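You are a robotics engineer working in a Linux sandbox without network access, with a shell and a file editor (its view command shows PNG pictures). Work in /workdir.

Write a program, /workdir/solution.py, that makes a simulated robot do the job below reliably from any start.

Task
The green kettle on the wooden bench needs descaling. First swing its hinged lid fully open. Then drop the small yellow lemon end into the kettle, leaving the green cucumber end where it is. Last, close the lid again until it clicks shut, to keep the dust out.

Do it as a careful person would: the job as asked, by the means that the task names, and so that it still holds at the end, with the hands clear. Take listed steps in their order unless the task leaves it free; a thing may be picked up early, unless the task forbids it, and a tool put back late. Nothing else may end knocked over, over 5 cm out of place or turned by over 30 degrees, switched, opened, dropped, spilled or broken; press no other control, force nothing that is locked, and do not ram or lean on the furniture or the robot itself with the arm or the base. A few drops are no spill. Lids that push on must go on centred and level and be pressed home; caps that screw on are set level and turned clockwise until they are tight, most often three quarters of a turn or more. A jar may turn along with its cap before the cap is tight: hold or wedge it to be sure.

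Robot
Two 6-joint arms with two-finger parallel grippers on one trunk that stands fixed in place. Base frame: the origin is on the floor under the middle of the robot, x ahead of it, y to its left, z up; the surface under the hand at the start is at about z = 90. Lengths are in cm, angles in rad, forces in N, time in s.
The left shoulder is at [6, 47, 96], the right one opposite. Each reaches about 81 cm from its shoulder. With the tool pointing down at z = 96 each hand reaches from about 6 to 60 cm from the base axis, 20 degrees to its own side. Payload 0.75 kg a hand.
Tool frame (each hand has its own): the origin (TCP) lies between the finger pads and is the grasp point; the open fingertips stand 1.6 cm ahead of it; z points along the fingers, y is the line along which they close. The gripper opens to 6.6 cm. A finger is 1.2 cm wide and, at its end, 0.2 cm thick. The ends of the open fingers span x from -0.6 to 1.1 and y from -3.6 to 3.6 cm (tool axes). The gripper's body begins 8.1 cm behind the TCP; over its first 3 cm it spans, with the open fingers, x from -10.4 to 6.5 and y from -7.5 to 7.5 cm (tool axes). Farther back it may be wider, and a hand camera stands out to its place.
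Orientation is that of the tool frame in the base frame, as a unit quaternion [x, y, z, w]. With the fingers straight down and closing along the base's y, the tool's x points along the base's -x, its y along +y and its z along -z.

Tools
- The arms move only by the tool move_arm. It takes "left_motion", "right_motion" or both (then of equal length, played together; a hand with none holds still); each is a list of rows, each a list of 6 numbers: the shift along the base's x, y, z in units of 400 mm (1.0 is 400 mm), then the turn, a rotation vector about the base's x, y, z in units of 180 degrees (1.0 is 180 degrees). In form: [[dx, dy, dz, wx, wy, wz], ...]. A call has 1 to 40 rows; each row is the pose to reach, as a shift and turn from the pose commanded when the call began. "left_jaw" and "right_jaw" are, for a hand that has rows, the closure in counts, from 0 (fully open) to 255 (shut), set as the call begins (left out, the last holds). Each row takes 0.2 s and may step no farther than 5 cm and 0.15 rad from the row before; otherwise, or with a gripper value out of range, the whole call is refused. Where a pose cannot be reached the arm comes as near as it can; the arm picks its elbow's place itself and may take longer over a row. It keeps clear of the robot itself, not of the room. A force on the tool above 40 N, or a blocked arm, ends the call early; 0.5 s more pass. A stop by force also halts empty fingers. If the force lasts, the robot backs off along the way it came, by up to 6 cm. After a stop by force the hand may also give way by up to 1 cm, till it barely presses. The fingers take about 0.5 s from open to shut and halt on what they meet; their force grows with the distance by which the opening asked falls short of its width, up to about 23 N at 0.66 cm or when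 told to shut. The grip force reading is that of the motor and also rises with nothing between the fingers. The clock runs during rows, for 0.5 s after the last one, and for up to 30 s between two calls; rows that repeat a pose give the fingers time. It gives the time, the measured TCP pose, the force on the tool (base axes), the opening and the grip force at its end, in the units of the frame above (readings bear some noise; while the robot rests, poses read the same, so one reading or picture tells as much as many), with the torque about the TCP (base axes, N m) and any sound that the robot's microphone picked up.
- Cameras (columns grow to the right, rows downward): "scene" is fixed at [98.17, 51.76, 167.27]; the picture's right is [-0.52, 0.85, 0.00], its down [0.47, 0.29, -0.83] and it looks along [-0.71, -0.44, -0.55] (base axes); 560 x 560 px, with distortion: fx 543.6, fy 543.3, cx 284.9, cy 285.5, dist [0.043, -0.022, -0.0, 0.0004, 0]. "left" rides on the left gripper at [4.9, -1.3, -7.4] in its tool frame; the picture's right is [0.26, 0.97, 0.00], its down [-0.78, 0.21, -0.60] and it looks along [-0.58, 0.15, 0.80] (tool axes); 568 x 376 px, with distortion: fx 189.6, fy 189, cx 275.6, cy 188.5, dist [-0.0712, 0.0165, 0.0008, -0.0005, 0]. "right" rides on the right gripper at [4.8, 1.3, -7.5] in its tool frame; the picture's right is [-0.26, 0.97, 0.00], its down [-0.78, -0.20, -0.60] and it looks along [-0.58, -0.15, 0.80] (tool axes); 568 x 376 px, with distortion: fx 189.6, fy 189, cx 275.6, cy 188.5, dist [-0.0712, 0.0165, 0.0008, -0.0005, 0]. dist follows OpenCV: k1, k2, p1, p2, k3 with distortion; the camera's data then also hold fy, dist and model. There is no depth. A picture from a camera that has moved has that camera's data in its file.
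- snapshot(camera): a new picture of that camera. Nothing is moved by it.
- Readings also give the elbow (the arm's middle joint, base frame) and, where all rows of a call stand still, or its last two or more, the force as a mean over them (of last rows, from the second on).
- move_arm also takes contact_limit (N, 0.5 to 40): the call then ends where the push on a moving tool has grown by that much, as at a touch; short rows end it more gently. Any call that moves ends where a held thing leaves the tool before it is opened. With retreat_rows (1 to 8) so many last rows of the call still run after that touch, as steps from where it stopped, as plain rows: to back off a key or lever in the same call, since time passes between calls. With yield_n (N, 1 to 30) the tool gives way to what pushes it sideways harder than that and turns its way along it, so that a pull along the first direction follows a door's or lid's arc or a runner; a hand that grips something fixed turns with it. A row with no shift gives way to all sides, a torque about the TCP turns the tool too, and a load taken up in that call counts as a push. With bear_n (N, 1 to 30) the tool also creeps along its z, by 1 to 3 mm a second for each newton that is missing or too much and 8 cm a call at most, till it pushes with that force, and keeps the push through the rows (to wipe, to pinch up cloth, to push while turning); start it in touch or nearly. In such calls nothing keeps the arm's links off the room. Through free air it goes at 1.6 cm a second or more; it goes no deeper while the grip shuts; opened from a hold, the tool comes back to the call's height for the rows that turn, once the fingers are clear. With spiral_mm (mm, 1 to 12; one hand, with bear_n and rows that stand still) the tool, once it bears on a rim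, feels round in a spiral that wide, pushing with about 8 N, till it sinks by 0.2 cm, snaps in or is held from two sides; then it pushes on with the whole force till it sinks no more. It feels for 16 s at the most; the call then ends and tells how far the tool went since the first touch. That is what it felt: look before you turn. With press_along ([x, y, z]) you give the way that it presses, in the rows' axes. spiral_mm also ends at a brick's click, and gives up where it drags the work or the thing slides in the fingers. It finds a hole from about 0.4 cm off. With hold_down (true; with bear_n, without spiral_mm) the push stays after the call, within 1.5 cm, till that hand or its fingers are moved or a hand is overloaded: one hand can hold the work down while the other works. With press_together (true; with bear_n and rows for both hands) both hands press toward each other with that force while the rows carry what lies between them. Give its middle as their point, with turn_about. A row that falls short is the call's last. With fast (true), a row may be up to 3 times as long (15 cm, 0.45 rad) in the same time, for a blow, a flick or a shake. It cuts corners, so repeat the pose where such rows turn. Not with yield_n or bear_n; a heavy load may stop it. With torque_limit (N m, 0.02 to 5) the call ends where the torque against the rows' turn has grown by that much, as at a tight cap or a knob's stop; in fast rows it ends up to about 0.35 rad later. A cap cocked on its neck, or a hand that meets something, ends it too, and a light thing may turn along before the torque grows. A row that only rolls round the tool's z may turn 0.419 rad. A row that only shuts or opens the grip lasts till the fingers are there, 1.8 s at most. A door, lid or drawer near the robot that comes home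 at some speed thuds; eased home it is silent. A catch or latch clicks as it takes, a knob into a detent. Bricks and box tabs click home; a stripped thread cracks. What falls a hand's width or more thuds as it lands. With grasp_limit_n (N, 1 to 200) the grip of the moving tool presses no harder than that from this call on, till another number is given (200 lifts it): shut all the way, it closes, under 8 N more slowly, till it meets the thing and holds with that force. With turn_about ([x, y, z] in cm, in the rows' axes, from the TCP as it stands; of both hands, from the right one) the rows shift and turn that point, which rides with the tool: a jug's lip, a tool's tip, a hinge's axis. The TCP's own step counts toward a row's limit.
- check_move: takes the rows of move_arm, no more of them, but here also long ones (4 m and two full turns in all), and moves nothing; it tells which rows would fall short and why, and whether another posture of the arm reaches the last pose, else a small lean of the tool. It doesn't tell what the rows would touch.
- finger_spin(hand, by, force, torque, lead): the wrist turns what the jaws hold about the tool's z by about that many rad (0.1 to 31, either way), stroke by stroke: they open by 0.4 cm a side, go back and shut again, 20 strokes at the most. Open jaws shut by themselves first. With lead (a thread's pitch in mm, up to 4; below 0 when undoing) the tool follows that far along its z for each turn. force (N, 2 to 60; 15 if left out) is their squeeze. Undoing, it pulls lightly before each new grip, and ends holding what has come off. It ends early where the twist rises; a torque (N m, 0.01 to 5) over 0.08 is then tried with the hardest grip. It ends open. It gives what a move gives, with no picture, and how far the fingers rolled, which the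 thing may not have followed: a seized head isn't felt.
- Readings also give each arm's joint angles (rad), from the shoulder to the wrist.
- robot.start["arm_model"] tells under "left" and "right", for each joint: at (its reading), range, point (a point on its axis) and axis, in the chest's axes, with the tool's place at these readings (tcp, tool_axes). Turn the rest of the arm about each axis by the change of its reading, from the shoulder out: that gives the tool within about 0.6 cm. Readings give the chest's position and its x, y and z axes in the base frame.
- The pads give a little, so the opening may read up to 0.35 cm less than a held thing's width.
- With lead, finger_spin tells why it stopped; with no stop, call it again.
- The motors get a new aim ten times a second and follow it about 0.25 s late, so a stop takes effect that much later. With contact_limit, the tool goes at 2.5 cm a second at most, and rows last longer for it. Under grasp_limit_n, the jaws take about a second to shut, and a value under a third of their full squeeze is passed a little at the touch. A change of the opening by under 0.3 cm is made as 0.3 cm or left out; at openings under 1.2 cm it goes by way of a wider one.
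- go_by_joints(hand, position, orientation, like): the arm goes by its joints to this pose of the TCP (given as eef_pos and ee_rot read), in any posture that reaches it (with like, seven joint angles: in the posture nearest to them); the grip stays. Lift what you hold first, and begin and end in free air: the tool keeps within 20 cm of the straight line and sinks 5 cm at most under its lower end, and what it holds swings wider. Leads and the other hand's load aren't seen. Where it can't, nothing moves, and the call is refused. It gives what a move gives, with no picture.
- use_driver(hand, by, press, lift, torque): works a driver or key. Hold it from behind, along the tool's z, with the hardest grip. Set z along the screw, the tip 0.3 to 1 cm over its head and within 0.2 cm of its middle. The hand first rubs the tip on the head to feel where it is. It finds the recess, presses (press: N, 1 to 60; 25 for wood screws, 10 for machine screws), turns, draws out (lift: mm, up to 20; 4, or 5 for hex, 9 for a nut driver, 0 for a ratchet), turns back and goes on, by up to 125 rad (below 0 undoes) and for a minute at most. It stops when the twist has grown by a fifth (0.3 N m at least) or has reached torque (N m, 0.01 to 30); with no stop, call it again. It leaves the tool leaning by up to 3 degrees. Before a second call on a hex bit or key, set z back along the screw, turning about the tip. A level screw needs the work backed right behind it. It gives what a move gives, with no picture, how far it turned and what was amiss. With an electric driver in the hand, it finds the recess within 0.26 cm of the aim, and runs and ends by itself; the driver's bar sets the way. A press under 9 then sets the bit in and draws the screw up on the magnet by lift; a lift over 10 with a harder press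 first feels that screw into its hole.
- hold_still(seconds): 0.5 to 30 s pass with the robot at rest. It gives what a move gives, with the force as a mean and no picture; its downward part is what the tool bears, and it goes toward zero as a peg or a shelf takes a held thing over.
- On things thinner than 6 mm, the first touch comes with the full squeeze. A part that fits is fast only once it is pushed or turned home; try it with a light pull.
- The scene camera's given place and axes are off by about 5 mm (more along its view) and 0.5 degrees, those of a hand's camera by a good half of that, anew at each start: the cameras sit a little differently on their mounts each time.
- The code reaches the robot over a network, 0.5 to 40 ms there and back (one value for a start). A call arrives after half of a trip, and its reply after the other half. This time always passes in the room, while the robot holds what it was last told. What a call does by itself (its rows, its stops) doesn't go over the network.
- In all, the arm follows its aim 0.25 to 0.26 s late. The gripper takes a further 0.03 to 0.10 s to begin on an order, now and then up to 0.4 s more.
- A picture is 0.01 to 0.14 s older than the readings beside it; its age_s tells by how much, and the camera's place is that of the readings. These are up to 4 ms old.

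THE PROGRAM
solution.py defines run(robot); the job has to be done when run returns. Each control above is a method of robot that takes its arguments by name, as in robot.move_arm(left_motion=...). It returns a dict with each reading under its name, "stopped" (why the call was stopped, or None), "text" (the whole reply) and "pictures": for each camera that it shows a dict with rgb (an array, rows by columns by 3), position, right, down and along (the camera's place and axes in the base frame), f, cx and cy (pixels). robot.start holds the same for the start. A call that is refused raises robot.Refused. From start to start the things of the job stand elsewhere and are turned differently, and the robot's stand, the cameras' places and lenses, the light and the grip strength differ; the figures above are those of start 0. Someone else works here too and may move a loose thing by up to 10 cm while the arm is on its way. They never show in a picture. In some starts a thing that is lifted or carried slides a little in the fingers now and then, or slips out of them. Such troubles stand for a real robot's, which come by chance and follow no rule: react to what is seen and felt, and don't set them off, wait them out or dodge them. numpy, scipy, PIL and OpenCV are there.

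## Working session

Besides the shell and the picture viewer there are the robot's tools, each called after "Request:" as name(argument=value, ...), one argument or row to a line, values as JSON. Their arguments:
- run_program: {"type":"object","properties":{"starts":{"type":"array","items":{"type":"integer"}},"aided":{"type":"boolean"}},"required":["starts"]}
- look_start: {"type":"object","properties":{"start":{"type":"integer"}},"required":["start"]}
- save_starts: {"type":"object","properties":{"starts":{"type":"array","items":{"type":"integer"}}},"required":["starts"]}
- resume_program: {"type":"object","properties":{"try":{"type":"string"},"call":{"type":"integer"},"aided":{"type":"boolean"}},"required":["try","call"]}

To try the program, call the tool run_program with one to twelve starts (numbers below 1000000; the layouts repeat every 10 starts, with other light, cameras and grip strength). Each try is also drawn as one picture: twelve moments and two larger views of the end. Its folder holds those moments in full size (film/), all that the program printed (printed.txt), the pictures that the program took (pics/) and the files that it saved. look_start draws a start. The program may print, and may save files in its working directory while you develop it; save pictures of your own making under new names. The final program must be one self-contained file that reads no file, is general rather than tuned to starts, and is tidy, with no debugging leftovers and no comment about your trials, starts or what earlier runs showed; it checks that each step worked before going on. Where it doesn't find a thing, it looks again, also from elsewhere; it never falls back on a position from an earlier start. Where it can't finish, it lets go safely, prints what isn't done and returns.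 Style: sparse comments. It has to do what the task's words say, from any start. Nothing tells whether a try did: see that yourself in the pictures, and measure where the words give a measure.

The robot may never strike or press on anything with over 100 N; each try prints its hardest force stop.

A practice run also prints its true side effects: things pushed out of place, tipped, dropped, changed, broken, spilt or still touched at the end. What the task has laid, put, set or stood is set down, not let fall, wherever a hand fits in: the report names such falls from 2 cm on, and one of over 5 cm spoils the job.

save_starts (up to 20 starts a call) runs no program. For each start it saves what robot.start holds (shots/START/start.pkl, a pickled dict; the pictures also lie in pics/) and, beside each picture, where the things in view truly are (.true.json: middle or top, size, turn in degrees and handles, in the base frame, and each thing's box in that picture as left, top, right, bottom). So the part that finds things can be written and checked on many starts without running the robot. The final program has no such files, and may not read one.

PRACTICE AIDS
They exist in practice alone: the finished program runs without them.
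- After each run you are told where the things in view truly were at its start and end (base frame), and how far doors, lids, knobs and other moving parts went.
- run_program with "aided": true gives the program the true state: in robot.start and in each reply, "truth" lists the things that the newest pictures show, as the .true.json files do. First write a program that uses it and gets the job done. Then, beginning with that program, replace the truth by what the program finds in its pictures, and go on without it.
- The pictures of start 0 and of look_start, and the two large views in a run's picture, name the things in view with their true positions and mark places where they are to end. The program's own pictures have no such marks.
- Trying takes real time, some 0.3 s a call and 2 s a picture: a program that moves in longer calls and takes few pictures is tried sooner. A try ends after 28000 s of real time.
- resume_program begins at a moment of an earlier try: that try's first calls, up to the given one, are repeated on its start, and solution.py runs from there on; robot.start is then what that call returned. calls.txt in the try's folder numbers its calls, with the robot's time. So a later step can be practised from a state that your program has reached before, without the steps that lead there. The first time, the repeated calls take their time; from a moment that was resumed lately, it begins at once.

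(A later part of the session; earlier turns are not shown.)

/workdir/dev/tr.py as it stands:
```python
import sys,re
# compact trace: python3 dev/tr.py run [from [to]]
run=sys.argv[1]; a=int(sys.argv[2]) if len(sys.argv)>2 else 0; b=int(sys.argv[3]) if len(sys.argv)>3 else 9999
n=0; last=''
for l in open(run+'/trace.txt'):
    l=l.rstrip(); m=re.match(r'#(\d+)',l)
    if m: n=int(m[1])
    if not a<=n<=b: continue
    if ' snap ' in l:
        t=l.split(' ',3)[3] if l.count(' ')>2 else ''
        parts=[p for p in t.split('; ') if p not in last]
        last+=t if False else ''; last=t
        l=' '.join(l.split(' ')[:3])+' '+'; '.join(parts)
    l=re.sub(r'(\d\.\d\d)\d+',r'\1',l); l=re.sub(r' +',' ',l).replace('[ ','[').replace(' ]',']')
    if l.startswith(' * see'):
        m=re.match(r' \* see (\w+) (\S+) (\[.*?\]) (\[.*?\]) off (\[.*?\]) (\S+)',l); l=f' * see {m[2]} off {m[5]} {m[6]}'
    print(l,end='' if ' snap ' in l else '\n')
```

```bash
cd /workdir; cat src/f_job.py
```

```text
# ---------------------------------------------------------------- where the hands go

# Points on the gripper (fingers, rail, camera, and the housing opposite the camera), in the tool's frame.
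GRIPPER = np.array([(x, side * y, z) for side in (-1, 1) for x, y, z in
                    [(0, 2.9, 1.6), (1.4, 4.2, -1.5), (-1.4, 4.2, -1.5), (2.7, 5.8, -5.5), (-2.7, 5.8, -5.5)]
                    + [(x, y, z) for z in (-8.1, -11) for x, y in
                       [(2.5, 7.5), (-2.5, 7.5), (2.5, 4), (-2.5, 4), (6.5, 3), (-6.5, 2.2), (-10.4, 2.2)]]])
# Balls (x, y, z, radius) that cover the kettle with its open lid, spout, switch and handle.
KETTLE_BALLS = np.array([(0, 0, z, wall(z)) for z in range(1, 16, 2)]
                        + [(*p, 1.2) for p in ring(4.9, 18.3, np.arange(0, 6.28, 0.4))]
                        + [(-6.3, 0, 18, 1.8), (5.5, -9.5, 2, 3)]
                        + [(5.3, y, z, 1.8) for y in (-4, -2, 0, 2, 4) for z in (21.5, 24, 26.5, 29)]
                        + [(x, 0, z, 1.2) for x, z in HANDLE])
EASY_STRETCH = 58.2
FIRM_PITCH = 9
LEMON_GRIP, SLIDING_GRIP, FULL_GRIP = 12, 10, 200
PAD = np.array([0.45, 0, 1.2])  # the middle of the fingertips' pads
NUDGES = [(0, 0), (0.5, -0.2), (-0.5, -0.2), (0, -0.4)]  # forward and up, after grasps that missed


def gap(T, balls):
    return (np.linalg.norm(apply(T, GRIPPER)[:, None] - balls[:, :3], axis=2) - balls[:, 3]).min()


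def beside(arm, position, pitch, heading=76):
    """A camera-up pose in the kettle's frame, pointing in from the arm's own side."""
    return tool(position, -heading * arm.side, pitch, camera_up=True)


def lookout(arm, away=18):
    return back(beside(arm, [-1.5, 0, 25], 18), away)


def knob_grip(arm, pitch):
    """The knob lies 1 cm into the jaws, and the wedge-shaped fingers just touch the lid's edge."""
    return back(beside(arm, KNOB + UP * (0.55 - 0.1 * pitch), pitch, 101), -1)


def lid_fork(arm, angle, out=0.0):
    """The jaws lie either side of the lid's edge; the hand rolls less than the lid, to spare the wrist."""
    position = apply(lid_pose(angle), [-2.3, arm.side * (4 + out), 19.5])
    roll = np.interp(angle, [26, FULLY_OPEN], [-57, -8])
    return pose(position, turn([0, np.radians(roll), 0])) @ beside(arm, [0, 0, 0], 0, 90)


def pads_at(point, heading, pitch):
    return tool(point, heading, pitch) @ pose(-PAD)


def lemon_grasp(arm, lemon, K, cucumbers):
    """The way to take the lemon end that keeps the gripper clear of the kettle and the cucumber end."""
    def grasp(swing, pitch):
        return pads_at(lemon + 0.68 * UP, arm.bearing(lemon) + swing, pitch)

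    def merit(choice):
        T = grasp(*choice)
        way = [back(T, away) for away in (0, 3, 7, 14)] + [shifted(T, 4 * UP)]
        room = 2 * min(3, *(gap(np.linalg.inv(K) @ P, KETTLE_BALLS) for P in way))
        room += sum(min(2, *(gap(P, np.array([[*(c + 0.6 * UP), 1.5]])) for P in way)) for c in cucumbers)
        return room - 0.02 * abs(choice[0]) - 0.02 * abs(choice[1] - 65) - max(0, arm.stretch(T) - 57)

    return grasp(*max(itertools.product(range(-60, 61, 10), (50, 55, 60, 65, 72)), key=merit))


def drop_pose(arm, K):
    point = apply(K, [-1.8, 0.7 * arm.side, RIM_HEIGHT + 2])
    poses = [pads_at(point, arm.bearing(point), pitch) for pitch in (45, 40, 35, 30, 25, 20)]
    return next((T for T in poses if arm.stretch(T) < 56), poses[-1])


def short_of(T, away, rise):
    return shifted(T, rise * UP - away * unit(T[:3, 2] * [1, 1, 0]))


def holds_knob(arm):
    return 1.2 < arm.opening < 2.5


def holds_lemon(arm):
    return 1.2 < arm.opening < 3.5


# ---------------------------------------------------------------- the job

class Job:
    def __init__(self, robot):
        self.rig = Rig(robot)
        self.arms = self.rig.arms
        self.kettle = {}  # its pose as each camera has it
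        self.lid = SHUT
        self.view = None
        self.lemon, self.cucumbers, self.lookalikes = None, [], []
        self.holding_force, self.misses = 23, 0
        self.carried = None  # the arm that holds the lemon end, and where it took it
        self.dropped_in = False

    def other(self, arm):
        return self.arms[arm is self.arms[0]]

    def lid_hand(self):
        """The arm that reaches the open lid best; one whose wrist is set for it already is preferred."""
        return min(self.arms, key=lambda arm: arm.stretch(
            self.kettle[arm.name] @ lid_pose(FULLY_OPEN) @ knob_grip(arm, 5)) - 0.3 * (arm.posture == FLIPPED))

    def withdraw(self, arm):
        """Back the hand off if it is near the kettle or the bench."""
        if arm.pose[2, 3] < BENCH + 15:
            arm.travel(shifted(back(arm.pose, 6), 10 * UP), within=2)
        away = np.linalg.norm((arm.pose - self.kettle[arm.name])[:2, 3]) if self.kettle else np.inf
        if away < 15:
            arm.travel(short_of(arm.pose, 20 - away, 3), within=2)

    def let_go(self):
        with contextlib.suppress(Failed, self.rig.robot.Refused):
            self.put_lemon_back()
        for arm in self.arms:
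            with contextlib.suppress(Failed, self.rig.robot.Refused):
                if arm.opening < 0.5:
                    arm.move(shifted(arm.pose, 3 * UP), step=1.5)
                else:
                    arm.jaws(WIDE)
                self.withdraw(arm)

    # ---- looking

    def survey(self):
        """Pictures of the bench from more and more places."""
        for camera in (self.rig, *self.arms):
            yield camera.look()
        for heading in (40, 15, 60):
            for arm in self.arms:
                self.withdraw(arm)
                reach = 32 * turn(-arm.side * np.radians(heading) * UP)[:, 0]
                arm.change_posture(tool([*(arm.shoulder + reach)[:2], BENCH + 32], -arm.side * heading, 70), PLAIN)
                yield arm.look()
            yield self.rig.look()

    def views_round_kettle(self):
        yield self.rig.look()
        for arm in self.arms:
            self.approach(arm, lookout(arm))
            yield self.view

    def lid_states(self):
        return self.lid, AJAR if self.lid == FULLY_OPEN else FULLY_OPEN

    def find_kettle(self):
        for view in self.survey():
            K, match, lid = search_kettle(view, self.lid_states())
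            dbg('search', view.name, lid, match)
            if match > (0.5 if view.name == "scene" else 0.56):
                self.kettle, self.lid = dict.fromkeys(("scene", "left", "right"), standing(K, view.eye)), lid
                return
        raise Failed("the kettle was not found")

    def sight_kettle(self, arm, near):
        """Measure the kettle with this hand's camera; returns how far its top is from where it was expected."""
        view, expected = arm.look(), self.kettle[arm.name]
        if near:
            K, match, lid = track_kettle(view, expected, [self.lid], 16)
        else:
            K, match, lid = follow_turn(view, track_kettle(view, expected, self.lid_states(), 36), self.lid_states())
        shift = np.linalg.norm(apply(K - expected, RIM_HEIGHT * UP))
        dbg('see', arm.name, lid, apply(K, 19 * UP), np.degrees(Rotation.from_matrix(K[:3, :3]).as_rotvec()), 'off', apply(K - expected, 19 * UP), f'{match:.2f}/{match:.2f}')
        keep(view, K, lid)
        if match < (0.4 if near else 0.5) or shift > (3 if near else 6):
            self.find_kettle()
            return np.inf
        self.kettle[arm.name], self.lid, self.view = K, lid, view
        return shift

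    def approach(self, arm, *stations, posture=None, near=False):
        """Step through poses in the kettle's frame, measuring the kettle anew at each; start over if it moved."""
        posture = posture or (FLIPPED if arm.posture == FLIPPED else SIDEWAYS)
        for _ in range(4):
            for i, station in enumerate(stations):
                goal = self.kettle[arm.name] @ station
                if arm.posture != posture:
                    self.withdraw(arm)
                    arm.change_posture(goal, posture)
                if arm.opening < WIDE - 0.3 or not arm.is_at(goal, 2):
                    with contextlib.suppress(Failed):
                        arm.travel(goal, opening=WIDE, within=1.5)
                if self.sight_kettle(arm, near or i > 0) == np.inf:
                    break
            else:
                return self.kettle[arm.name]
        raise Failed("the kettle could not be measured")

    def lid_is_open(self, arm):
        self.approach(arm, lookout(arm))
        return self.lid == FULLY_OPEN

    def find_lemon(self, views):
        for view in views:
            for place in find_ends(view, self.kettle[view.name], yellow=True):
                if sum(np.linalg.norm(place - other) < 2.5 for other in self.lookalikes) < 2:
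                    self.lemon = place
                    return True
        return False

    def sight_lemon(self, arm, within):
        view, K = arm.look(), self.kettle[arm.name]
        self.cucumbers = find_ends(view, K, yellow=False) or self.cucumbers
        shifts = [place - self.lemon for place in find_ends(view, K, yellow=True)]
        dbg('lemon', within, bool(shifts), self.lemon, shifts, self.cucumbers)
        shift = min(shifts, key=np.linalg.norm, default=None)
        if shift is None or np.linalg.norm(shift) > within:
            return None
        self.lemon = self.lemon + shift
        return shift

    # ---- opening the lid

    def bear_down(self, arm, rest):
        while arm.push(rest, -self.holding_force * UP) and self.holding_force > 12:
            self.holding_force -= 6
        arm.adrift = False

    def hold_kettle(self, arm):
        """Bear down on the spout, for the catch is stronger than the kettle is heavy; returns the hand's pose."""
        rest = self.approach(arm, lookout(arm), lookout(arm, 5)) @ beside(arm, [-6.5, 0, 20], 20)
        arm.travel(shifted(rest, 3.5 * UP), opening=0, grasp_limit_n=FULL_GRIP, within=0.6)
        arm.move(rest, step=1.5, free=False)
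        self.bear_down(arm, rest)
        dbg('holder', apply(np.linalg.inv(self.kettle[arm.name]), arm.pose[:3, 3]))
        return rest

    def take_knob(self, arm):
        before, aim = self.kettle[arm.name], knob_grip(arm, 5)
        K = self.approach(arm, shifted(back(aim, 12), 6 * UP), shifted(back(aim, 3.5), 3.5 * UP),
                          posture=FLIPPED, near=True)
        if np.linalg.norm(apply(K - before, KNOB)) > 2.5:
            return False
        grip = K @ knob_grip(arm, FIRM_PITCH)
        arm.travel(shifted(grip, 2.2 * UP), opening=3.8, within=0.4, step=2)
        arm.move(shifted(grip, -0.6 * UP), step=1, free=False)
        arm.jaws(0, grasp_limit_n=FULL_GRIP)
        dbg('knob', apply(np.linalg.inv(grip), arm.pose[:3, 3]), arm.opening)
        return holds_knob(arm)

    def swing_open(self, hand, holder, rest):
        K, held = self.kettle[hand.name], hand.pose
        grip = np.linalg.inv(K) @ held

        def angle():
            now, shut = apply(np.linalg.inv(K), hand.pose[:3, 3]) - HINGE, grip[:3, 3] - HINGE
            return np.degrees(np.arctan2(now[2], -now[0]) - np.arctan2(shut[2], -shut[0]))

        def keep_holding():
            if holder.adrift:  # a stop of either arm also ends the other's push
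                self.bear_down(holder, rest)

        def swing(end, step=1.2, **options):
            keep_holding()
            way = [K @ lid_pose(a) @ grip for a in np.linspace(angle(), end, int(abs(end - angle()) / 6) + 2)[1:]]
            return hand.move(*way, step=step, free=False, **options)

        for force in range(10, 38, 2):
            keep_holding()
            hand.push(held, force * K[:3, 2])
            dbg('pull', force, round(angle(), 1), hand.opening)
            if angle() > 2.5 and holds_knob(hand):
                swing(14)
            if angle() > 9 or not holds_knob(hand):
                break
        else:
            hand.move(held, step=1, free=False)
            return

        # With the catch open, a lighter grip lets the hand tilt flatter, which shortens its reach to the open lid.
        grips = [grip @ np.linalg.inv(knob_grip(hand, FIRM_PITCH)) @ knob_grip(hand, pitch)
                 for pitch in range(FIRM_PITCH, 1, -1)]
        grip = next((G for G in grips if hand.stretch(K @ lid_pose(FULLY_OPEN) @ G) < EASY_STRETCH), grips[-1])
        dbg('ease to', FIRM_PITCH - [G is grip for G in grips].index(True))
        if grip is not grips[0] and holds_knob(hand):
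            swing(19, step=0.5, opening=0, grasp_limit_n=SLIDING_GRIP)
        for end in (40, 65, FULLY_OPEN - 3, FULLY_OPEN, FULLY_OPEN + 3, FULLY_OPEN + 6, FULLY_OPEN + 9):
            before, opening = angle(), hand.opening
            if not holds_knob(hand):
                return
            stopped = swing(end, step=1.2 if end < 70 else 0.7, opening=0, grasp_limit_n=FULL_GRIP)
            dbg('swing', end, round(angle(), 1), hand.stretch(hand.pose), hand.opening)
            truth()
            stalled = stopped or angle() - before < 1.6 or hand.opening < opening - 0.04
            if end > FULLY_OPEN and angle() > FULLY_OPEN - 4 and stalled:
                break
        if not stopped:  # makes the soft arm spring away from the lid when it lets go
            hand.move(hand.pose @ pose([0.5, 0, -0.3]), step=0.5, free=False)

    def release_knob(self, arm):
        arm.jaws(WIDE)
        clear = arm.pose @ pose([0.6, 0, -2.5])
        arm.travel(clear, back(clear, 9), step=1, within=2)

    def open_lid(self):
        for _ in range(4):
            hand = self.lid_hand()
            self.approach(hand, lookout(hand), posture=FLIPPED)
            if self.lid_is_open(self.other(hand)):
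                return
            if self.lid_hand() is not hand:
                hand = self.lid_hand()
                self.approach(hand, lookout(hand), posture=FLIPPED)
            holder = self.other(hand)
            rest = self.hold_kettle(holder)
            if holder.is_at(rest, 1.5):
                if self.take_knob(hand) and holder.is_at(rest, 1.5):
                    self.swing_open(hand, holder, rest)
                self.release_knob(hand)
            holder.travel(shifted(holder.pose, 3.5 * UP), step=1.5)
            self.withdraw(holder)
            if self.lid_is_open(hand):
                return
        raise Failed("the lid would not stay open")

    # ---- the lemon end

    def round_kettle(self, arm, goal):
        K = np.linalg.inv(self.kettle[arm.name])
        if min(gap(K @ T, KETTLE_BALLS) for T in between(arm.pose, goal, 2, 0.1)) > 1.5:
            return [goal]
        return [shifted(T, 10 * unit((arm.shoulder - T[:3, 3]) * [1, 1, 0])) for T in (arm.pose, goal)] + [goal]

    def line_up(self, arm):
        """Close in on the lemon end, looking anew at each step; returns the grasp, or None if the end isn't there."""
        K = self.kettle[arm.name]
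        arm.travel(*self.round_kettle(arm, back(lemon_grasp(arm, self.lemon, K, self.cucumbers), 15)), opening=WIDE)
        if self.sight_lemon(arm, within=5) is None:
            self.lookalikes.append(self.lemon)
            return None
        grasp = lemon_grasp(arm, self.lemon, K, self.cucumbers)
        for away in (8, 3.5):
            arm.travel(*self.round_kettle(arm, back(grasp, away)))
            shift = self.sight_lemon(arm, within=2)
            if shift is None:
                return None
            grasp = shifted(grasp, shift)
        forward, up = NUDGES[self.misses % len(NUDGES)]
        return short_of(grasp, -forward, up)

    def take_lemon(self, arm):
        grasp = self.line_up(arm)
        if grasp is None:
            return False
        arm.travel(back(grasp, 2.2), opening=5.4, within=0.4, step=1.5)
        arm.move(grasp, step=1, free=False)
        arm.jaws(0, grasp_limit_n=LEMON_GRIP)
        dbg('grasp', apply(np.linalg.inv(grasp), arm.pose[:3, 3]), arm.opening)
        keep(arm.look(), self.kettle[arm.name], FULLY_OPEN)
        if holds_lemon(arm):
            self.carried = arm, grasp
            arm.move(shifted(grasp, 4 * UP), step=1.5, free=False)
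            view = arm.look()
            dbg('in hand', yellow_at(view, apply(arm.pose, PAD)))
            if holds_lemon(arm) and yellow_at(view, apply(arm.pose, PAD)) > 0.15:
                return True
            self.put_lemon_back()
        self.misses += 1
        arm.jaws(5.4)
        return False

    def put_lemon_back(self):
        if self.carried and holds_lemon(self.carried[0]):
            arm, grasp = self.carried
            arm.travel(*self.round_kettle(arm, shifted(grasp, 4 * UP)), shifted(grasp, 0.2 * UP), step=2)
            arm.jaws(5.4)
        self.carried = None

    def drop_lemon(self, arm, watcher):
        """Carry the lemon end to the kettle and let go of it over the opening, or else put it back."""
        K = self.kettle[arm.name]
        drop = drop_pose(arm, K)

        def carry(*way):
            for _ in range(4):
                if holds_lemon(arm) and not arm.is_at(way[-1], 1) and not arm.move(*way, step=2):
                    way = way[-1:]

        carry(*self.round_kettle(arm, short_of(drop, 9, 1.5)))
        if holds_lemon(arm) and (self.sight_kettle(watcher, near=False) > 1.5 or self.lid != FULLY_OPEN):
            self.put_lemon_back()
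            return
        carry(shifted(drop, 1.5 * UP))
        carry(drop)
        truth()
        self.dropped_in = np.linalg.norm(apply(np.linalg.inv(K) @ arm.pose, PAD)[:2]) < 3.5
        if not self.dropped_in:
            self.put_lemon_back()
        arm.jaws(4.4)
        self.carried = None
        if arm.pose[2, 3] > BENCH + RIM_HEIGHT:
            arm.move(shifted(arm.pose, 2.5 * UP), step=2)

    def lemon_inside(self):
        arm = self.lid_hand()
        K = self.approach(arm, lookout(arm))
        if self.lid != FULLY_OPEN:
            return False
        over = K @ beside(arm, [-1.8, -4 * arm.side, 29.5], 25)
        arm.travel(back(over, 10), over, within=1.5)
        view = arm.look()
        dbg('inside', disc_on_floor(view, K))
        keep(view, K, FULLY_OPEN)
        arm.travel(back(over, 10), K @ lookout(arm), within=2)
        return disc_on_floor(view, K) > 0.08

    def put_lemon_in(self):
        for _ in range(10):
            # Part of the kettle's floor lies in shadow, so what left the hand over it may be there unseen.
            if self.dropped_in and (self.lemon_inside() or not self.find_lemon(self.views_round_kettle())):
                return
            if not self.dropped_in and not self.find_lemon(self.survey()):
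                if self.lemon_inside():
                    return
                raise Failed("the lemon end was not found")
            self.dropped_in = False
            arm = min(self.arms, key=lambda a: np.linalg.norm(a.shoulder - self.lemon))
            watcher = self.other(arm)
            if not self.lid_is_open(watcher):
                self.open_lid()
                continue
            K = self.kettle[arm.name]
            self.approach(arm, np.linalg.inv(K) @ short_of(drop_pose(arm, K), 14, 3), posture=PLAIN)
            if self.take_lemon(arm):
                self.drop_lemon(arm, watcher)
            self.withdraw(arm)
        raise Failed("the lemon end did not get into the kettle")

    # ---- closing the lid

    def lower_lid(self, arm):
        K = self.approach(arm, lookout(arm), lid_fork(arm, FULLY_OPEN, out=8))
        arm.travel(K @ lid_fork(arm, FULLY_OPEN - 2), step=1.5, within=0.6)
        arm.jaws(3.2)
        truth()
        arm.move(*[K @ lid_fork(arm, angle) for angle in np.linspace(74, 26, 9)], step=1.2, free=False)
        truth()
        arm.move(K @ lid_fork(arm, 23, out=2), step=0.5, free=False)
        truth()
        arm.move(K @ lid_fork(arm, 22, out=4), step=0.5, free=False)
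        truth()
        arm.travel(K @ lid_fork(arm, 30, out=10), within=2)
        self.lid = AJAR

    def press_lid(self, arm):
        rest = self.approach(arm, lookout(arm), lookout(arm, 5)) @ beside(arm, KNOB + 1.1 * UP, 20)
        dbg('ajar angle', lid_angle(self.view, self.kettle[arm.name]))
        arm.jaws(0, grasp_limit_n=FULL_GRIP)
        arm.travel(shifted(rest, 2.5 * UP), within=0.5)
        arm.move(rest, step=1, free=False)
        for force in range(4, 37, 4):
            clicked = self.clicked()
            if arm.push(rest, -force * UP) or clicked:
                break
        dbg('press', force)
        truth()
        arm.travel(shifted(rest, 3 * UP), step=1.5)
        self.lid = SHUT

    def clicked(self):
        return any("click" in line for line in self.rig.heard)

    def close_lid(self):
        self.rig.heard.clear()
        arm = self.lid_hand()
        for _ in range(4):
            if self.lid_is_open(arm):
                self.lower_lid(arm)
            if self.lid_is_open(arm):
                continue
            self.press_lid(arm)
            K = self.approach(arm, lookout(arm, 6), near=True)
            angle = lid_angle(self.view, K)
            dbg('final angle', angle)
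            self.withdraw(arm)
            if self.clicked() and angle < AJAR - 0.5:
                return
        raise Failed("the lid did not click shut")


def run(robot):
    job = Job(robot)
    steps = [("open the lid", job.open_lid), ("put the lemon end in", job.put_lemon_in),
             ("close the lid", job.close_lid)]
    for _ in range(2):
        try:
            job.find_kettle()
            while steps:
                steps[0][1]()
                steps.pop(0)
            return
        except (Failed, robot.Refused) as problem:
            reason = str(problem)
            dbg('FAILED', reason)
            job.let_go()
    print(f"Not done: {', '.join(name for name, _ in steps)} ({reason})")
```

```bash
cd /workdir; cat src/d_lemon.py; cat src/e_arm.py
```

```text
# ---------------------------------------------------------------- the lemon and cucumber ends

FAN = ring(1, 0, np.linspace(0, 2 * np.pi, 32, endpoint=False))
END_SHAPE = np.vstack([radius * FAN + z * UP for radius, z in ((1.36, 0), (1.12, 1.28), (0.47, 1.6))])


def patch(pixels):
    m = cv2.moments(cv2.convexHull(np.float32(pixels)))
    area = max(m["m00"], 1e-6)
    return np.array([m["m10"], m["m01"]]) / area, area


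def rim_of(view, middle, radius):
    """Points round a coloured patch where its tint falls off fastest."""
    tint = cv2.GaussianBlur(view.rgb @ np.float32([-1, 2, -1]), (0, 0), 0.6)
    steps = np.arange(0.5 * radius, 1.5 * radius + 1, 0.2)
    profile = sample(tint, middle + steps[None, :, None] * FAN[:, None, :2])
    fall = (profile[:, :-4] - profile[:, 4:]) * np.exp(-5 * (steps[2:-2] / radius - 1) ** 2)
    reach = steps[2:-2][fall.argmax(1)]
    reach = np.median([np.roll(reach, shift) for shift in (-1, 0, 1)], axis=0)
    return middle + reach[:, None] * FAN[:, :2]


def range_end(view, middle, area):
    """Where an end piece stands that has this middle and area in the picture."""
    sight = view.rays(middle)[0]
    place = view.eye + sight * view.focal[0] * 2.5 / np.sqrt(area) - 0.8 * UP
    for _ in range(4):
        drawn_middle, drawn_area = patch(view.project(place + END_SHAPE))
        away = np.linalg.norm(place + 0.8 * UP - view.eye)
        place += away * (sight * np.sqrt(drawn_area / area) - view.rays(drawn_middle)[0])
    return place


def find_ends(view, K, yellow):
    """Yellow or green end pieces on the bench, the most vivid first; reflections in the kettle don't count."""
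    r, g, b = np.moveaxis(view.logs(0.6), 2, 0)
    tint, warmth = 2 * g - b - r, r - g
    mask = (warmth > -0.12) & (tint > 0.65) if yellow else (warmth < -0.14) & (g - b > 0.4)
    _, labels, stats, _ = cv2.connectedComponentsWithStats(mask.astype(np.uint8), connectivity=4)
    found = []
    for label in np.flatnonzero(stats[1:, cv2.CC_STAT_AREA] >= 25) + 1:
        v, u = np.nonzero(labels == label)
        middle, area = patch(np.c_[u, v])
        if len(u) < 0.8 * area or max(np.ptp(u), np.ptp(v)) > 2.2 * min(np.ptp(u), np.ptp(v)):
            continue
        radius = np.sqrt(len(u) / np.pi)
        around = (middle + 1.8 * radius * FAN[:, :2])[None]
        vividness, hue = np.percentile(tint[v, u], 85), np.percentile(warmth[v, u], 25)
        if vividness < max(0.9, 2 * np.percentile(sample(tint, around), 70)):
            continue
        orange_or_leaf = hue > min(0.24, (vividness - 0.65) / 2) or hue < -0.07
        if yellow and (orange_or_leaf or sample(np.float32(mask), around).mean() > 0.15):
            continue
        place = range_end(view, *patch(rim_of(view, middle, radius)))
        stretch = (BENCH - view.eye[2]) / min(place[2] - view.eye[2], -1e-6)
        if not 0.62 < stretch < 1.3:
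            continue
        if yellow and np.linalg.norm(place - view.eye) < 25 and stretch > 0.8:
            stretch = (1 + stretch) / 2
        place = view.eye + (place - view.eye) * stretch
        x, y, z = apply(np.linalg.inv(K), np.linspace(place, view.eye, 100)).T
        hidden = (np.hypot(x, y) < wall(z) - 1.2) & (z < RIM_HEIGHT)
        if 15 < place[0] < 62 and abs(place[1]) < 60 and not hidden.any():
            found.append((vividness, place))
    return [place for _, place in sorted(found, key=lambda end: -end[0])]


def yellow_at(view, point):
    """The share of lemon colour close round a point."""
    r, g, b = np.moveaxis(view.logs(0.6), 2, 0)
    yellow = np.float32((r - g > -0.12) & (2 * g - b - r > 0.65))
    spots = np.concatenate([radius * FAN for radius in (0.3, 0.6, 0.9)]) @ view.pose[:3, :3].T
    return sample(yellow, view.project(point + spots)[None]).mean()


def disc_on_floor(view, K):
    """How clearly a lemon-sized disc, darker or yellower than what lies round it, shows on the kettle's floor."""
    grid = np.arange(-6, 6.1, 0.2)
    spots = np.array([(x, y, 2.5) for x in grid for y in grid if np.hypot(x, y) < 6])
    eye = apply(np.linalg.inv(K), view.eye)
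    at_rim = spots + (eye - spots) * (RIM_HEIGHT - 2.5) / (eye[2] - 2.5)
    spots = spots[np.hypot(*at_rim[:, :2].T) < 5.2]
    if not len(spots):
        return 0.0
    blue = view.logs(0.7) @ np.float32([-1, -1, 3])
    inner, outer = (sample(blue, view.project(apply(K, spots[:, None] + radius * FAN))) for radius in (0.9, 1.7))
    return np.percentile(outer - inner, 20, axis=1).max()


# ---------------------------------------------------------------- the arms

# Joint angles near each posture. FLIPPED has the camera on top and leaves room to roll with the lid.
PLAIN = (0.5, 0, 0, 1.5, 0, 1.2, 0)
SIDEWAYS = (0.5, 0.3, 0, 1.3, 1.5, 1.0, 1.55)
FLIPPED = (0.5, 0.3, 0, 1.3, -1.5, -1.0, -1.7)
JOINT_STIFFNESS = 100.0 * np.array([165, 235, np.inf, 350, 55, 75, 50])
# How far each joint's aim has to lead it while it turns backwards and forwards.
JOINT_LEAD = 0.001 * np.array([[-2, -32, 0, -15, -5, -8, -6], [3, -3, 0, 3, 5, 6, 6]])
JOINT_LIMIT = 2.99
STRAIGHT_ELBOW = 0.3
WRIST = np.array([0, 0, -20.0])
WIDE = 6.6


def between(A, B, step, turn_step):
    shift, w = B[:3, 3] - A[:3, 3], turn_between(A, B)
    count = int(max(np.linalg.norm(shift) / step, np.linalg.norm(w) / turn_step)) + 1
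    return [pose(A[:3, 3] + shift * i / count, turn(w * i / count) @ A[:3, :3]) for i in range(1, count + 1)]


def back(T, by):
    return T @ pose([0, 0, -by])


def distance(A, B):
    return np.linalg.norm(A[:3, 3] - B[:3, 3])


class Rig:
    """The robot, its latest readings and what it has heard."""

    def __init__(self, robot):
        self.robot, self.readings, self.heard = robot, dict(robot.start), []
        self.arms = [Arm(self, name) for name in ("left", "right")]

    def call(self, control, **arguments):
        reply = getattr(self.robot, control)(**arguments)
        self.readings.update(reply)
        self.heard += [line for line in reply["text"].splitlines() if line.startswith("heard")]
        if reply.get("stopped"):
            for arm in self.arms:
                arm.aim, arm.adrift = arm.pose, True
        return reply

    def picture(self, camera):
        return self.call("snapshot", camera=camera)["pictures"][camera]

    def look(self):
        return View("scene", self.picture("scene"))


class Arm:
    def __init__(self, rig, name):
        self.rig, self.name, self.side = rig, name, 1 if name == "left" else -1
        model = rig.readings["arm_model"][name]
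        self.links = list(zip(*(np.array(model[key], float) for key in ("at", "axis", "point"))))
        self.tip = pose(model["tcp"], Rotation.from_matrix(np.array(model["tool_axes"]).T).as_matrix())
        self.chest = pose(rig.readings["chest position"], np.array(rig.readings["chest axes"]).T)
        self.shoulder = apply(self.chest, model["point"][1])
        self.aim, self.adrift, self.posture, self.lead = self.pose, False, PLAIN, JOINT_LEAD.copy()
        self.mount_error = mount_error(View(name, rig.readings["pictures"][name]), self.pose)
        dbg('mount', self.mount_error)

    def reading(self, key):
        return np.array(self.rig.readings[f"{self.name}_{key}"], float)

    @property
    def pose(self):
        return pose(self.reading("eef_pos"), Rotation.from_quat(self.reading("ee_rot")).as_matrix())

    @property
    def opening(self):
        return float(self.reading("opening"))

    def look(self):
        return View(self.name, self.rig.picture(self.name), self.pose[:3, :3] @ self.mount_error)

    def is_at(self, T, within):
        return distance(self.pose, T) < within and np.linalg.norm(turn_between(self.pose, T)) < 0.25

    def stretch(self, T):
        return np.linalg.norm(apply(T, WRIST) - self.shoulder)

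    def bearing(self, point):
        return np.degrees(np.arctan2(point[1] - self.shoulder[1], point[0] - self.shoulder[0]))

    def forward(self, joints):
        """Tool pose and Jacobian (shift rows, then turn rows) at these joint angles."""
        T, axes, points = self.chest, [], []
        for angle, (at, axis, point) in zip(joints, self.links):
            axes.append(T[:3, :3] @ axis)
            points.append(apply(T, point))
            T = T @ pose(point, turn(axis * (angle - at))) @ pose(-point)
        T = T @ self.tip
        return T, np.vstack([np.cross(axes, T[:3, 3] - np.array(points)).T, np.array(axes).T])

    def inverse(self, goal, near=None):
        joints = self.reading("joint angles") if near is None else np.array(near, float)
        weight = np.array([1, 1, 1, 20, 20, 20])
        for _ in range(40):
            T, J = self.forward(joints)
            J = J * weight[:, None]
            miss = weight * np.r_[goal[:3, 3] - T[:3, 3], turn_between(T, goal)]
            step = J.T @ np.linalg.solve(J @ J.T + np.eye(6), miss)
            joints = joints + step * min(1, 0.3 / (np.abs(step).max() + 1e-9))
            joints[3] = max(joints[3], STRAIGHT_ELBOW)
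            if np.abs(step).max() < 1e-4:
                break
        return joints

    def send(self, aims, pause=2, opening=None, **options):
        """Play these aims; returns why the robot stopped early, or None."""
        rows = [self.aim]
        for aim in aims:
            rows += between(rows[-1], aim, 4.5, 0.14)
        rows = rows[1:] + rows[-1:] * pause
        if opening is not None:
            options[f"{self.name}_jaw"] = int(np.clip(255 * (1 - opening / WIDE), 0, 255))
        for first in range(0, len(rows), 40):
            part = rows[first:first + 40]
            motion = [np.r_[(T[:3, 3] - self.aim[:3, 3]) / 40, turn_between(self.aim, T) / np.pi].tolist()
                      for T in part]
            self.aim = part[-1]
            stopped = self.rig.call("move_arm", **{f"{self.name}_motion": motion}, **options)["stopped"]
            if stopped:
                return stopped
        return None

    def move(self, *goals, step=3.0, free=True, **options):
        """Go through the goals on straight lines, leading each joint by its friction lag."""
        joints = self.inverse(self.pose)
        lead = np.clip(self.inverse(self.aim) - joints, *self.lead)
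        path, aims, run = [self.pose], [], np.zeros(7)
        for goal in goals:
            path += between(path[-1], goal, step, 0.04 * step)
        for T in path[1:]:
            change = self.inverse(T, joints) - joints
            joints = joints + change
            run = np.where(run * change > 0, run + change, change)
            lead = np.where(run > 0.002, self.lead[1], np.where(run < -0.002, self.lead[0], lead))
            aims.append(self.forward(np.clip(joints + lead, -JOINT_LIMIT, JOINT_LIMIT))[0])
        stopped = self.send(aims, **options)
        if free and not stopped:
            self.learn(run)
        return stopped

    def learn(self, run):
        """Update the leads from a move through free air; after a stop, the robot's own aim is unknown and set anew."""
        lag = self.inverse(self.aim) - self.inverse(self.pose)
        if self.adrift or np.abs(lag - np.clip(lag, *JOINT_LEAD)).max() > 0.035:
            dbg('resync', self.adrift, 1000 * lag)
            with contextlib.suppress(self.rig.robot.Refused):
                self.go_by_joints(self.inverse(self.pose))
            return
        for lead, usual, turned in zip(self.lead, JOINT_LEAD, (run < -0.03, run > 0.03)):
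            lead[turned] += 0.5 * (np.clip(lag, usual - 0.015, usual + 0.015) - lead)[turned]
        self.lead.sort(axis=0)

    def travel(self, *goals, within=1.0, **options):
        """Move through free air, going on after a stop and correcting what is left over."""
        corrections = 0
        for _ in range(8):
            if self.move(*goals, **options):
                options["step"] = 0.8
                while len(goals) > 1 and distance(self.pose, goals[1]) < distance(*goals[:2]) + 0.5:
                    goals = goals[1:]
                continue
            goals, corrections = goals[-1:], corrections + 1
            if self.is_at(goals[0], within) or corrections == 3:
                break
        if not self.is_at(goals[-1], within + 2):
            raise Failed(f"the {self.name} hand did not get to its place")

    def push(self, T, force):
        """Aim so that the soft joints push with this force while the tool is held at T."""
        joints = self.inverse(T)
        strain = self.forward(joints)[1][:3].T @ force / JOINT_STIFFNESS
        aim = self.forward(joints + strain)[0]
        return self.send(between(self.aim, aim, 1.5, 0.05), pause=1)

    def jaws(self, opening, **options):
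        return self.send([], pause=5, opening=opening, **options)

    def go_by_joints(self, joints):
        T = self.forward(joints)[0]
        if not self.rig.call("go_by_joints", hand=self.name, position=T[:3, 3].tolist(), like=joints.tolist(),
                             orientation=Rotation.from_matrix(T[:3, :3]).as_quat().tolist())["stopped"]:
            self.aim, self.adrift = T, False

    def change_posture(self, goal, posture):
        """Go to goal in joint space; the wrist is flipped with the arm turned away from the middle."""
        start, end = self.reading("joint angles"), self.inverse(goal, posture)
        way = [start, end]
        if start[5] * end[5] < 0:
            way[1:1] = [np.r_[min(joints[0], 0.1), joints[1:]] for joints in way]
        for a, b in zip(way, way[1:]):
            for joints in np.linspace(a, b, int(np.ceil(np.abs(b - a).max() / 1.1)) + 1)[1:]:
                self.go_by_joints(joints)
        self.posture = posture
```

```bash
cd /workdir; python3 dev/tr.py runs/027_start9828 50 102 | cut -c1-260; ls runs/027_start9828 runs/027_start9828/film; cat dev/vw.py dev/lemdbg.py
```

```text
#50 snap left  * see 82.0 off [0.51 -1.22 3.05] 0.72/0.72
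#51 move l [34.52 22.11 105.68] F [-1. 0. 5.] op 6.61
#52 snap left  * lemon 5 True [39.52 17.9 90.] [array([-0.32, -1.5 , 0.])] []
#53 move l [35.99 19.1 99.03] F [1. -1. 8.] op 6.61
#54 snap left  * lemon 2 True [39.2 16.4 90.] [array([-0.7 , -0.8 , -0.02])] []
#55 move l [37.09 16.81 95.16] F [-10. 10. -1.] op 6.61
#56 snap left  * lemon 2 True [38.5 15.6 89.98] [array([-0.24, -0.41, 0.01])] []
#57 move l [37.37 15.99 94.07] F [-8. 9. 0.] op 5.4
#58 move l [38.23 15.23 92.09] F [-11. 9. 1.] op 5.4
#59 move l [38.47 15.17 92.22] F [-4. 4. 3.] op 2.41
 * grasp [-0.47 0.13 -0.05] 2.41
#60 snap left #61 move l [38. 15.21 95.86] F [-0. -1. -10.] op 2.41
#62 snap left  * in hand 0.77
#63 move l [37.86 12.56 104.54] F [3. -5. 5.] op 0.29 stopped in row 5 (left hand): the held thing left the tool; the commanded pose is now the measured one
#64 move l [37.81 12.61 104.49] F [-3. 3. -2.] op 4.48
#65 move l [35.17 15.26 120.13] F [-0. 0. -10.] op 4.48
 * resync True [-1.8 -24.02 0. -4.46 -2.7 1. 2.89]
#66 go_b l [35.16 15.3 120.12] F [-1. 1. 4.] op 4.48
#67 snap scene #68 snap left #69 snap right #70 snap right  * see 82.0 off [-0.06 -0. 0.01] 0.65/0.65
#71 move l [34.78 14.16 115.23] F [11. -11. 9.] op 6.59
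#72 snap left  * see 82.0 off [0.77 0.61 0.05] 0.70/0.70
#73 move l [29.8 17.04 104.28] F [8. -8. -1.] op 6.59
#74 snap left  * lemon 5 True [35.38 9.98 90.] [array([2.05, -1.99, 0.])] []
#75 move l [33.16 11.62 98.13] F [-6. 12. -1.] op 6.59
#76 snap left  * lemon 2 True [37.43 7.99 90.] [array([-0.37, -0.98, -0.01])] []
#77 move l [35.04 8.72 94.5] F [-8. 13. 1.] op 6.59
#78 snap left  * lemon 2 False [37.05 7.02 89.99] [] []
#79 move l [31.94 11.21 109.] F [1. -1. -9.] op 6.59
#80 snap scene #81 snap right  * see 82.0 off [0.01 0.05 -0.02] 0.64/0.64
#82 move l [35.2 14.36 115.06] F [0. -2. -9.] op 6.59
#83 snap left  * see 82.0 off [-0.05 -0.02 -0.07] 0.70/0.70
#84 move l [29.7 14.91 103.5] F [1. -0. 7.] op 6.59
#85 snap left  * lemon 5 True [37.19 8.31 90.] [array([0.74, -1.17, 0.])] []
#86 move l [33.91 10.83 97.97] F [-8. 11. -0.] op 6.59
#87 snap left  * lemon 2 True [37.93 7.13 90.] [array([-0.69, -0.06, -0.11])] []
#88 move l [35.38 8.96 94.6] F [-7. 12. 2.] op 6.59
#89 snap left  * lemon 2 False [37.24 7.08 89.89] [] []
#90 move l [32.36 11.35 109.19] F [2. -0. -10.] op 6.59
#91 snap scene #92 snap right  * see 82.0 off [0.01 0.01 -0.01] 0.65/0.65
#93 move l [35.36 14.32 115.28] F [1. -4. -6.] op 6.59
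#94 snap left  * see 82.0 off [-0.03 0.04 -0.02] 0.70/0.70
#95 move l [29.6 14.88 103.46] F [1. 0. 7.] op 6.59
#96 snap left  * lemon 5 True [37.2 8.31 90.] [array([0.83, -1.2 , 0.])] []
#97 move l [33.9 10.64 97.99] F [-9. 12. -1.] op 6.59
#98 snap left  * lemon 2 True [38.03 7.11 90.] [array([-0.85, 0.04, -0.08])] []
#99 move l [35.22 8.96 94.48] F [-8. 9. 2.] op 6.59
#100 snap left  * lemon 2 False [37.18 7.15 89.92] [] []
#101 move l [32.18 11.6 108.86] F [2. -1. -9.] op 6.59
#102 snap scene 
runs/027_start9828:
calls.txt
film
film.png
kept.pkl
pics
printed.txt
solution.py
trace.txt

runs/027_start9828/film:
00_0s.png
01_21s.png
02_55s.png
03_78s.png
04_103s.png
05_137s.png
06_165s.png
07_210s.png
08_232s.png
09_259s.png
10_340s.png
11_370s.png
import sys; sys.path.insert(0,'/workdir/dev')
from ovl import *
# vw.py run:call ...   crops round the fingers, with the model's fingertips
ims=[]
box=(276,150,120)
for a in sys.argv[1:]:
    if a.startswith('box='): box=eval(a[4:]); continue
    run,n=a.split(':'); n=int(n); kept,log,F=snaps('runs/'+run); v=loadv(F[n])
    r=[l for l in log if l[0]<=n and 'left_eef_pos' in l[3]][-1][3]; pts=None
    if v.name!='scene':
        T=pose(r[v.name+'_eef_pos'],Rotation.from_quat(r[v.name+'_ee_rot']).as_matrix()); o=r[v.name+'_opening']/2
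        pts=v.project(apply(T,[(0,o,1.6),(0,-o,1.6),(0,0,1.6),(0,0,0)]))
    ims.append(draw(v,box=box if v.name!='scene' else (280,330,200),tag=a,pts=pts,size=400,gamma=.8))
sheet(ims,3)
import sys; sys.path.insert(0,'/workdir/dev')
from ovl import *
s=open('/workdir/src/d_lemon.py').read()
s=s.replace("        if vividness <","        print('   blob',middle,len(u),'viv %.2f around %.2f rg %.2f'%(vividness,around,np.percentile((r - g)[v, u], 25)))\n        if vividness <")
s=s.replace("        if not 0.7 < stretch","        print('      ',place,'stretch %.2f'%stretch)\n        if not 0.7 < stretch")
exec(s)
for a in sys.argv[1:]:
    run,n=a.split(':'); n=int(n); kept,log,F=snaps('runs/'+run); v=loadv(F[n]); K=[k for k in kept if k[0]<=n][-1][2]
    print(a); print(find_ends(v,K,True))
```

```bash
cd /workdir; python3 dev/vw.py "box=(280,188,188)" 027_start9828:74 027_start9828:76 027_start9828:78 027_start9828:85 027_start9828:87 027_start9828:89; cat dev/ovl.py | head -50
```

```text
import sys,pickle,glob,json,os
exec(''.join(open(f'/workdir/src/{n}.py').read() for n in ('a_geo','b_cam','c_kettle')))
np.set_printoptions(precision=2,suppress=True,linewidth=200)
def loadv(f):
    p=json.load(open(f[:-4]+'.json')); p['rgb']=cv2.imread(f)[:,:,::-1].copy(); return View(f[:-4].split('_')[-1],p)
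def snaps(run):
    kept,log=pickle.load(open(f'{run}/kept.pkl','rb'))
    F=sorted(glob.glob(f'{run}/pics/*.png'))[3:]
    N=[l[0] for l in log if l[1]=='snapshot']
    return kept,log,dict(zip(N,F))
def draw(v,K=None,angle=0,size=500,tag='',box=None,pts=None,gamma=.65):
    if K is not None:
        _,uv,_,kinds,_=outline(v,K,angle)
        if box is None:
            u=np.clip(uv,0,v.rgb.shape[1::-1]); box=(*((u.max(0)+u.min(0))/2),np.ptp(u,axis=0).max()/2+12)
    cx,cy,e=box; s=size/(2*e)
    im=cv2.warpAffine(v.rgb,np.array([[s,0,(e-cx+.5)*s-.5],[0,s,(e-cy+.5)*s-.5]]),(size,size),flags=cv2.INTER_CUBIC)
    im=(255*(im/255.)**gamma).astype(np.uint8)
    col=[(255,0,0),(0,255,255),(255,255,0),(255,0,255)]
    def dot(u,c): 
        if np.abs(u).max()<3000: cv2.circle(im,tuple(int(x*16) for x in (u-[cx-e,cy-e]+.5)*s-.5),18,c,-1,cv2.LINE_AA,4)
    if K is not None:
        for u,k in zip(uv,kinds): dot(u,col[k])
    for u in (pts if pts is not None else []): dot(u,(0,255,0))
    cv2.putText(im,tag,(3,14),0,.5,(255,255,255)); return im
def sheet(ims,cols,out='/tmp/m.png'):
    h=max(i.shape[0] for i in ims); w=max(i.shape[1] for i in ims)
    M=np.zeros((h*((len(ims)+cols-1)//cols),w*cols,3),np.uint8)
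    for k,i in enumerate(ims): M[h*(k//cols):h*(k//cols)+i.shape[0],w*(k%cols):w*(k%cols)+i.shape[1]]=i
    cv2.imwrite(out,M[:,:,::-1])
if __name__=='__main__':
    run=sys.argv[1]; kept,log,F=snaps(run); ims=[]
    K={k[0]:k for k in kept}
    for n in (map(int,sys.argv[2:]) if len(sys.argv)>2 else K):
        v=loadv(F[n])
        ims.append(draw(v,K[n][2],K[n][3],tag=f'#{n} {v.name}') if n in K else draw(v,box=(276,170,110) if v.name!='scene' else (280,280,280),tag=f'#{n} {v.name}'))
    sheet(ims,3)
```

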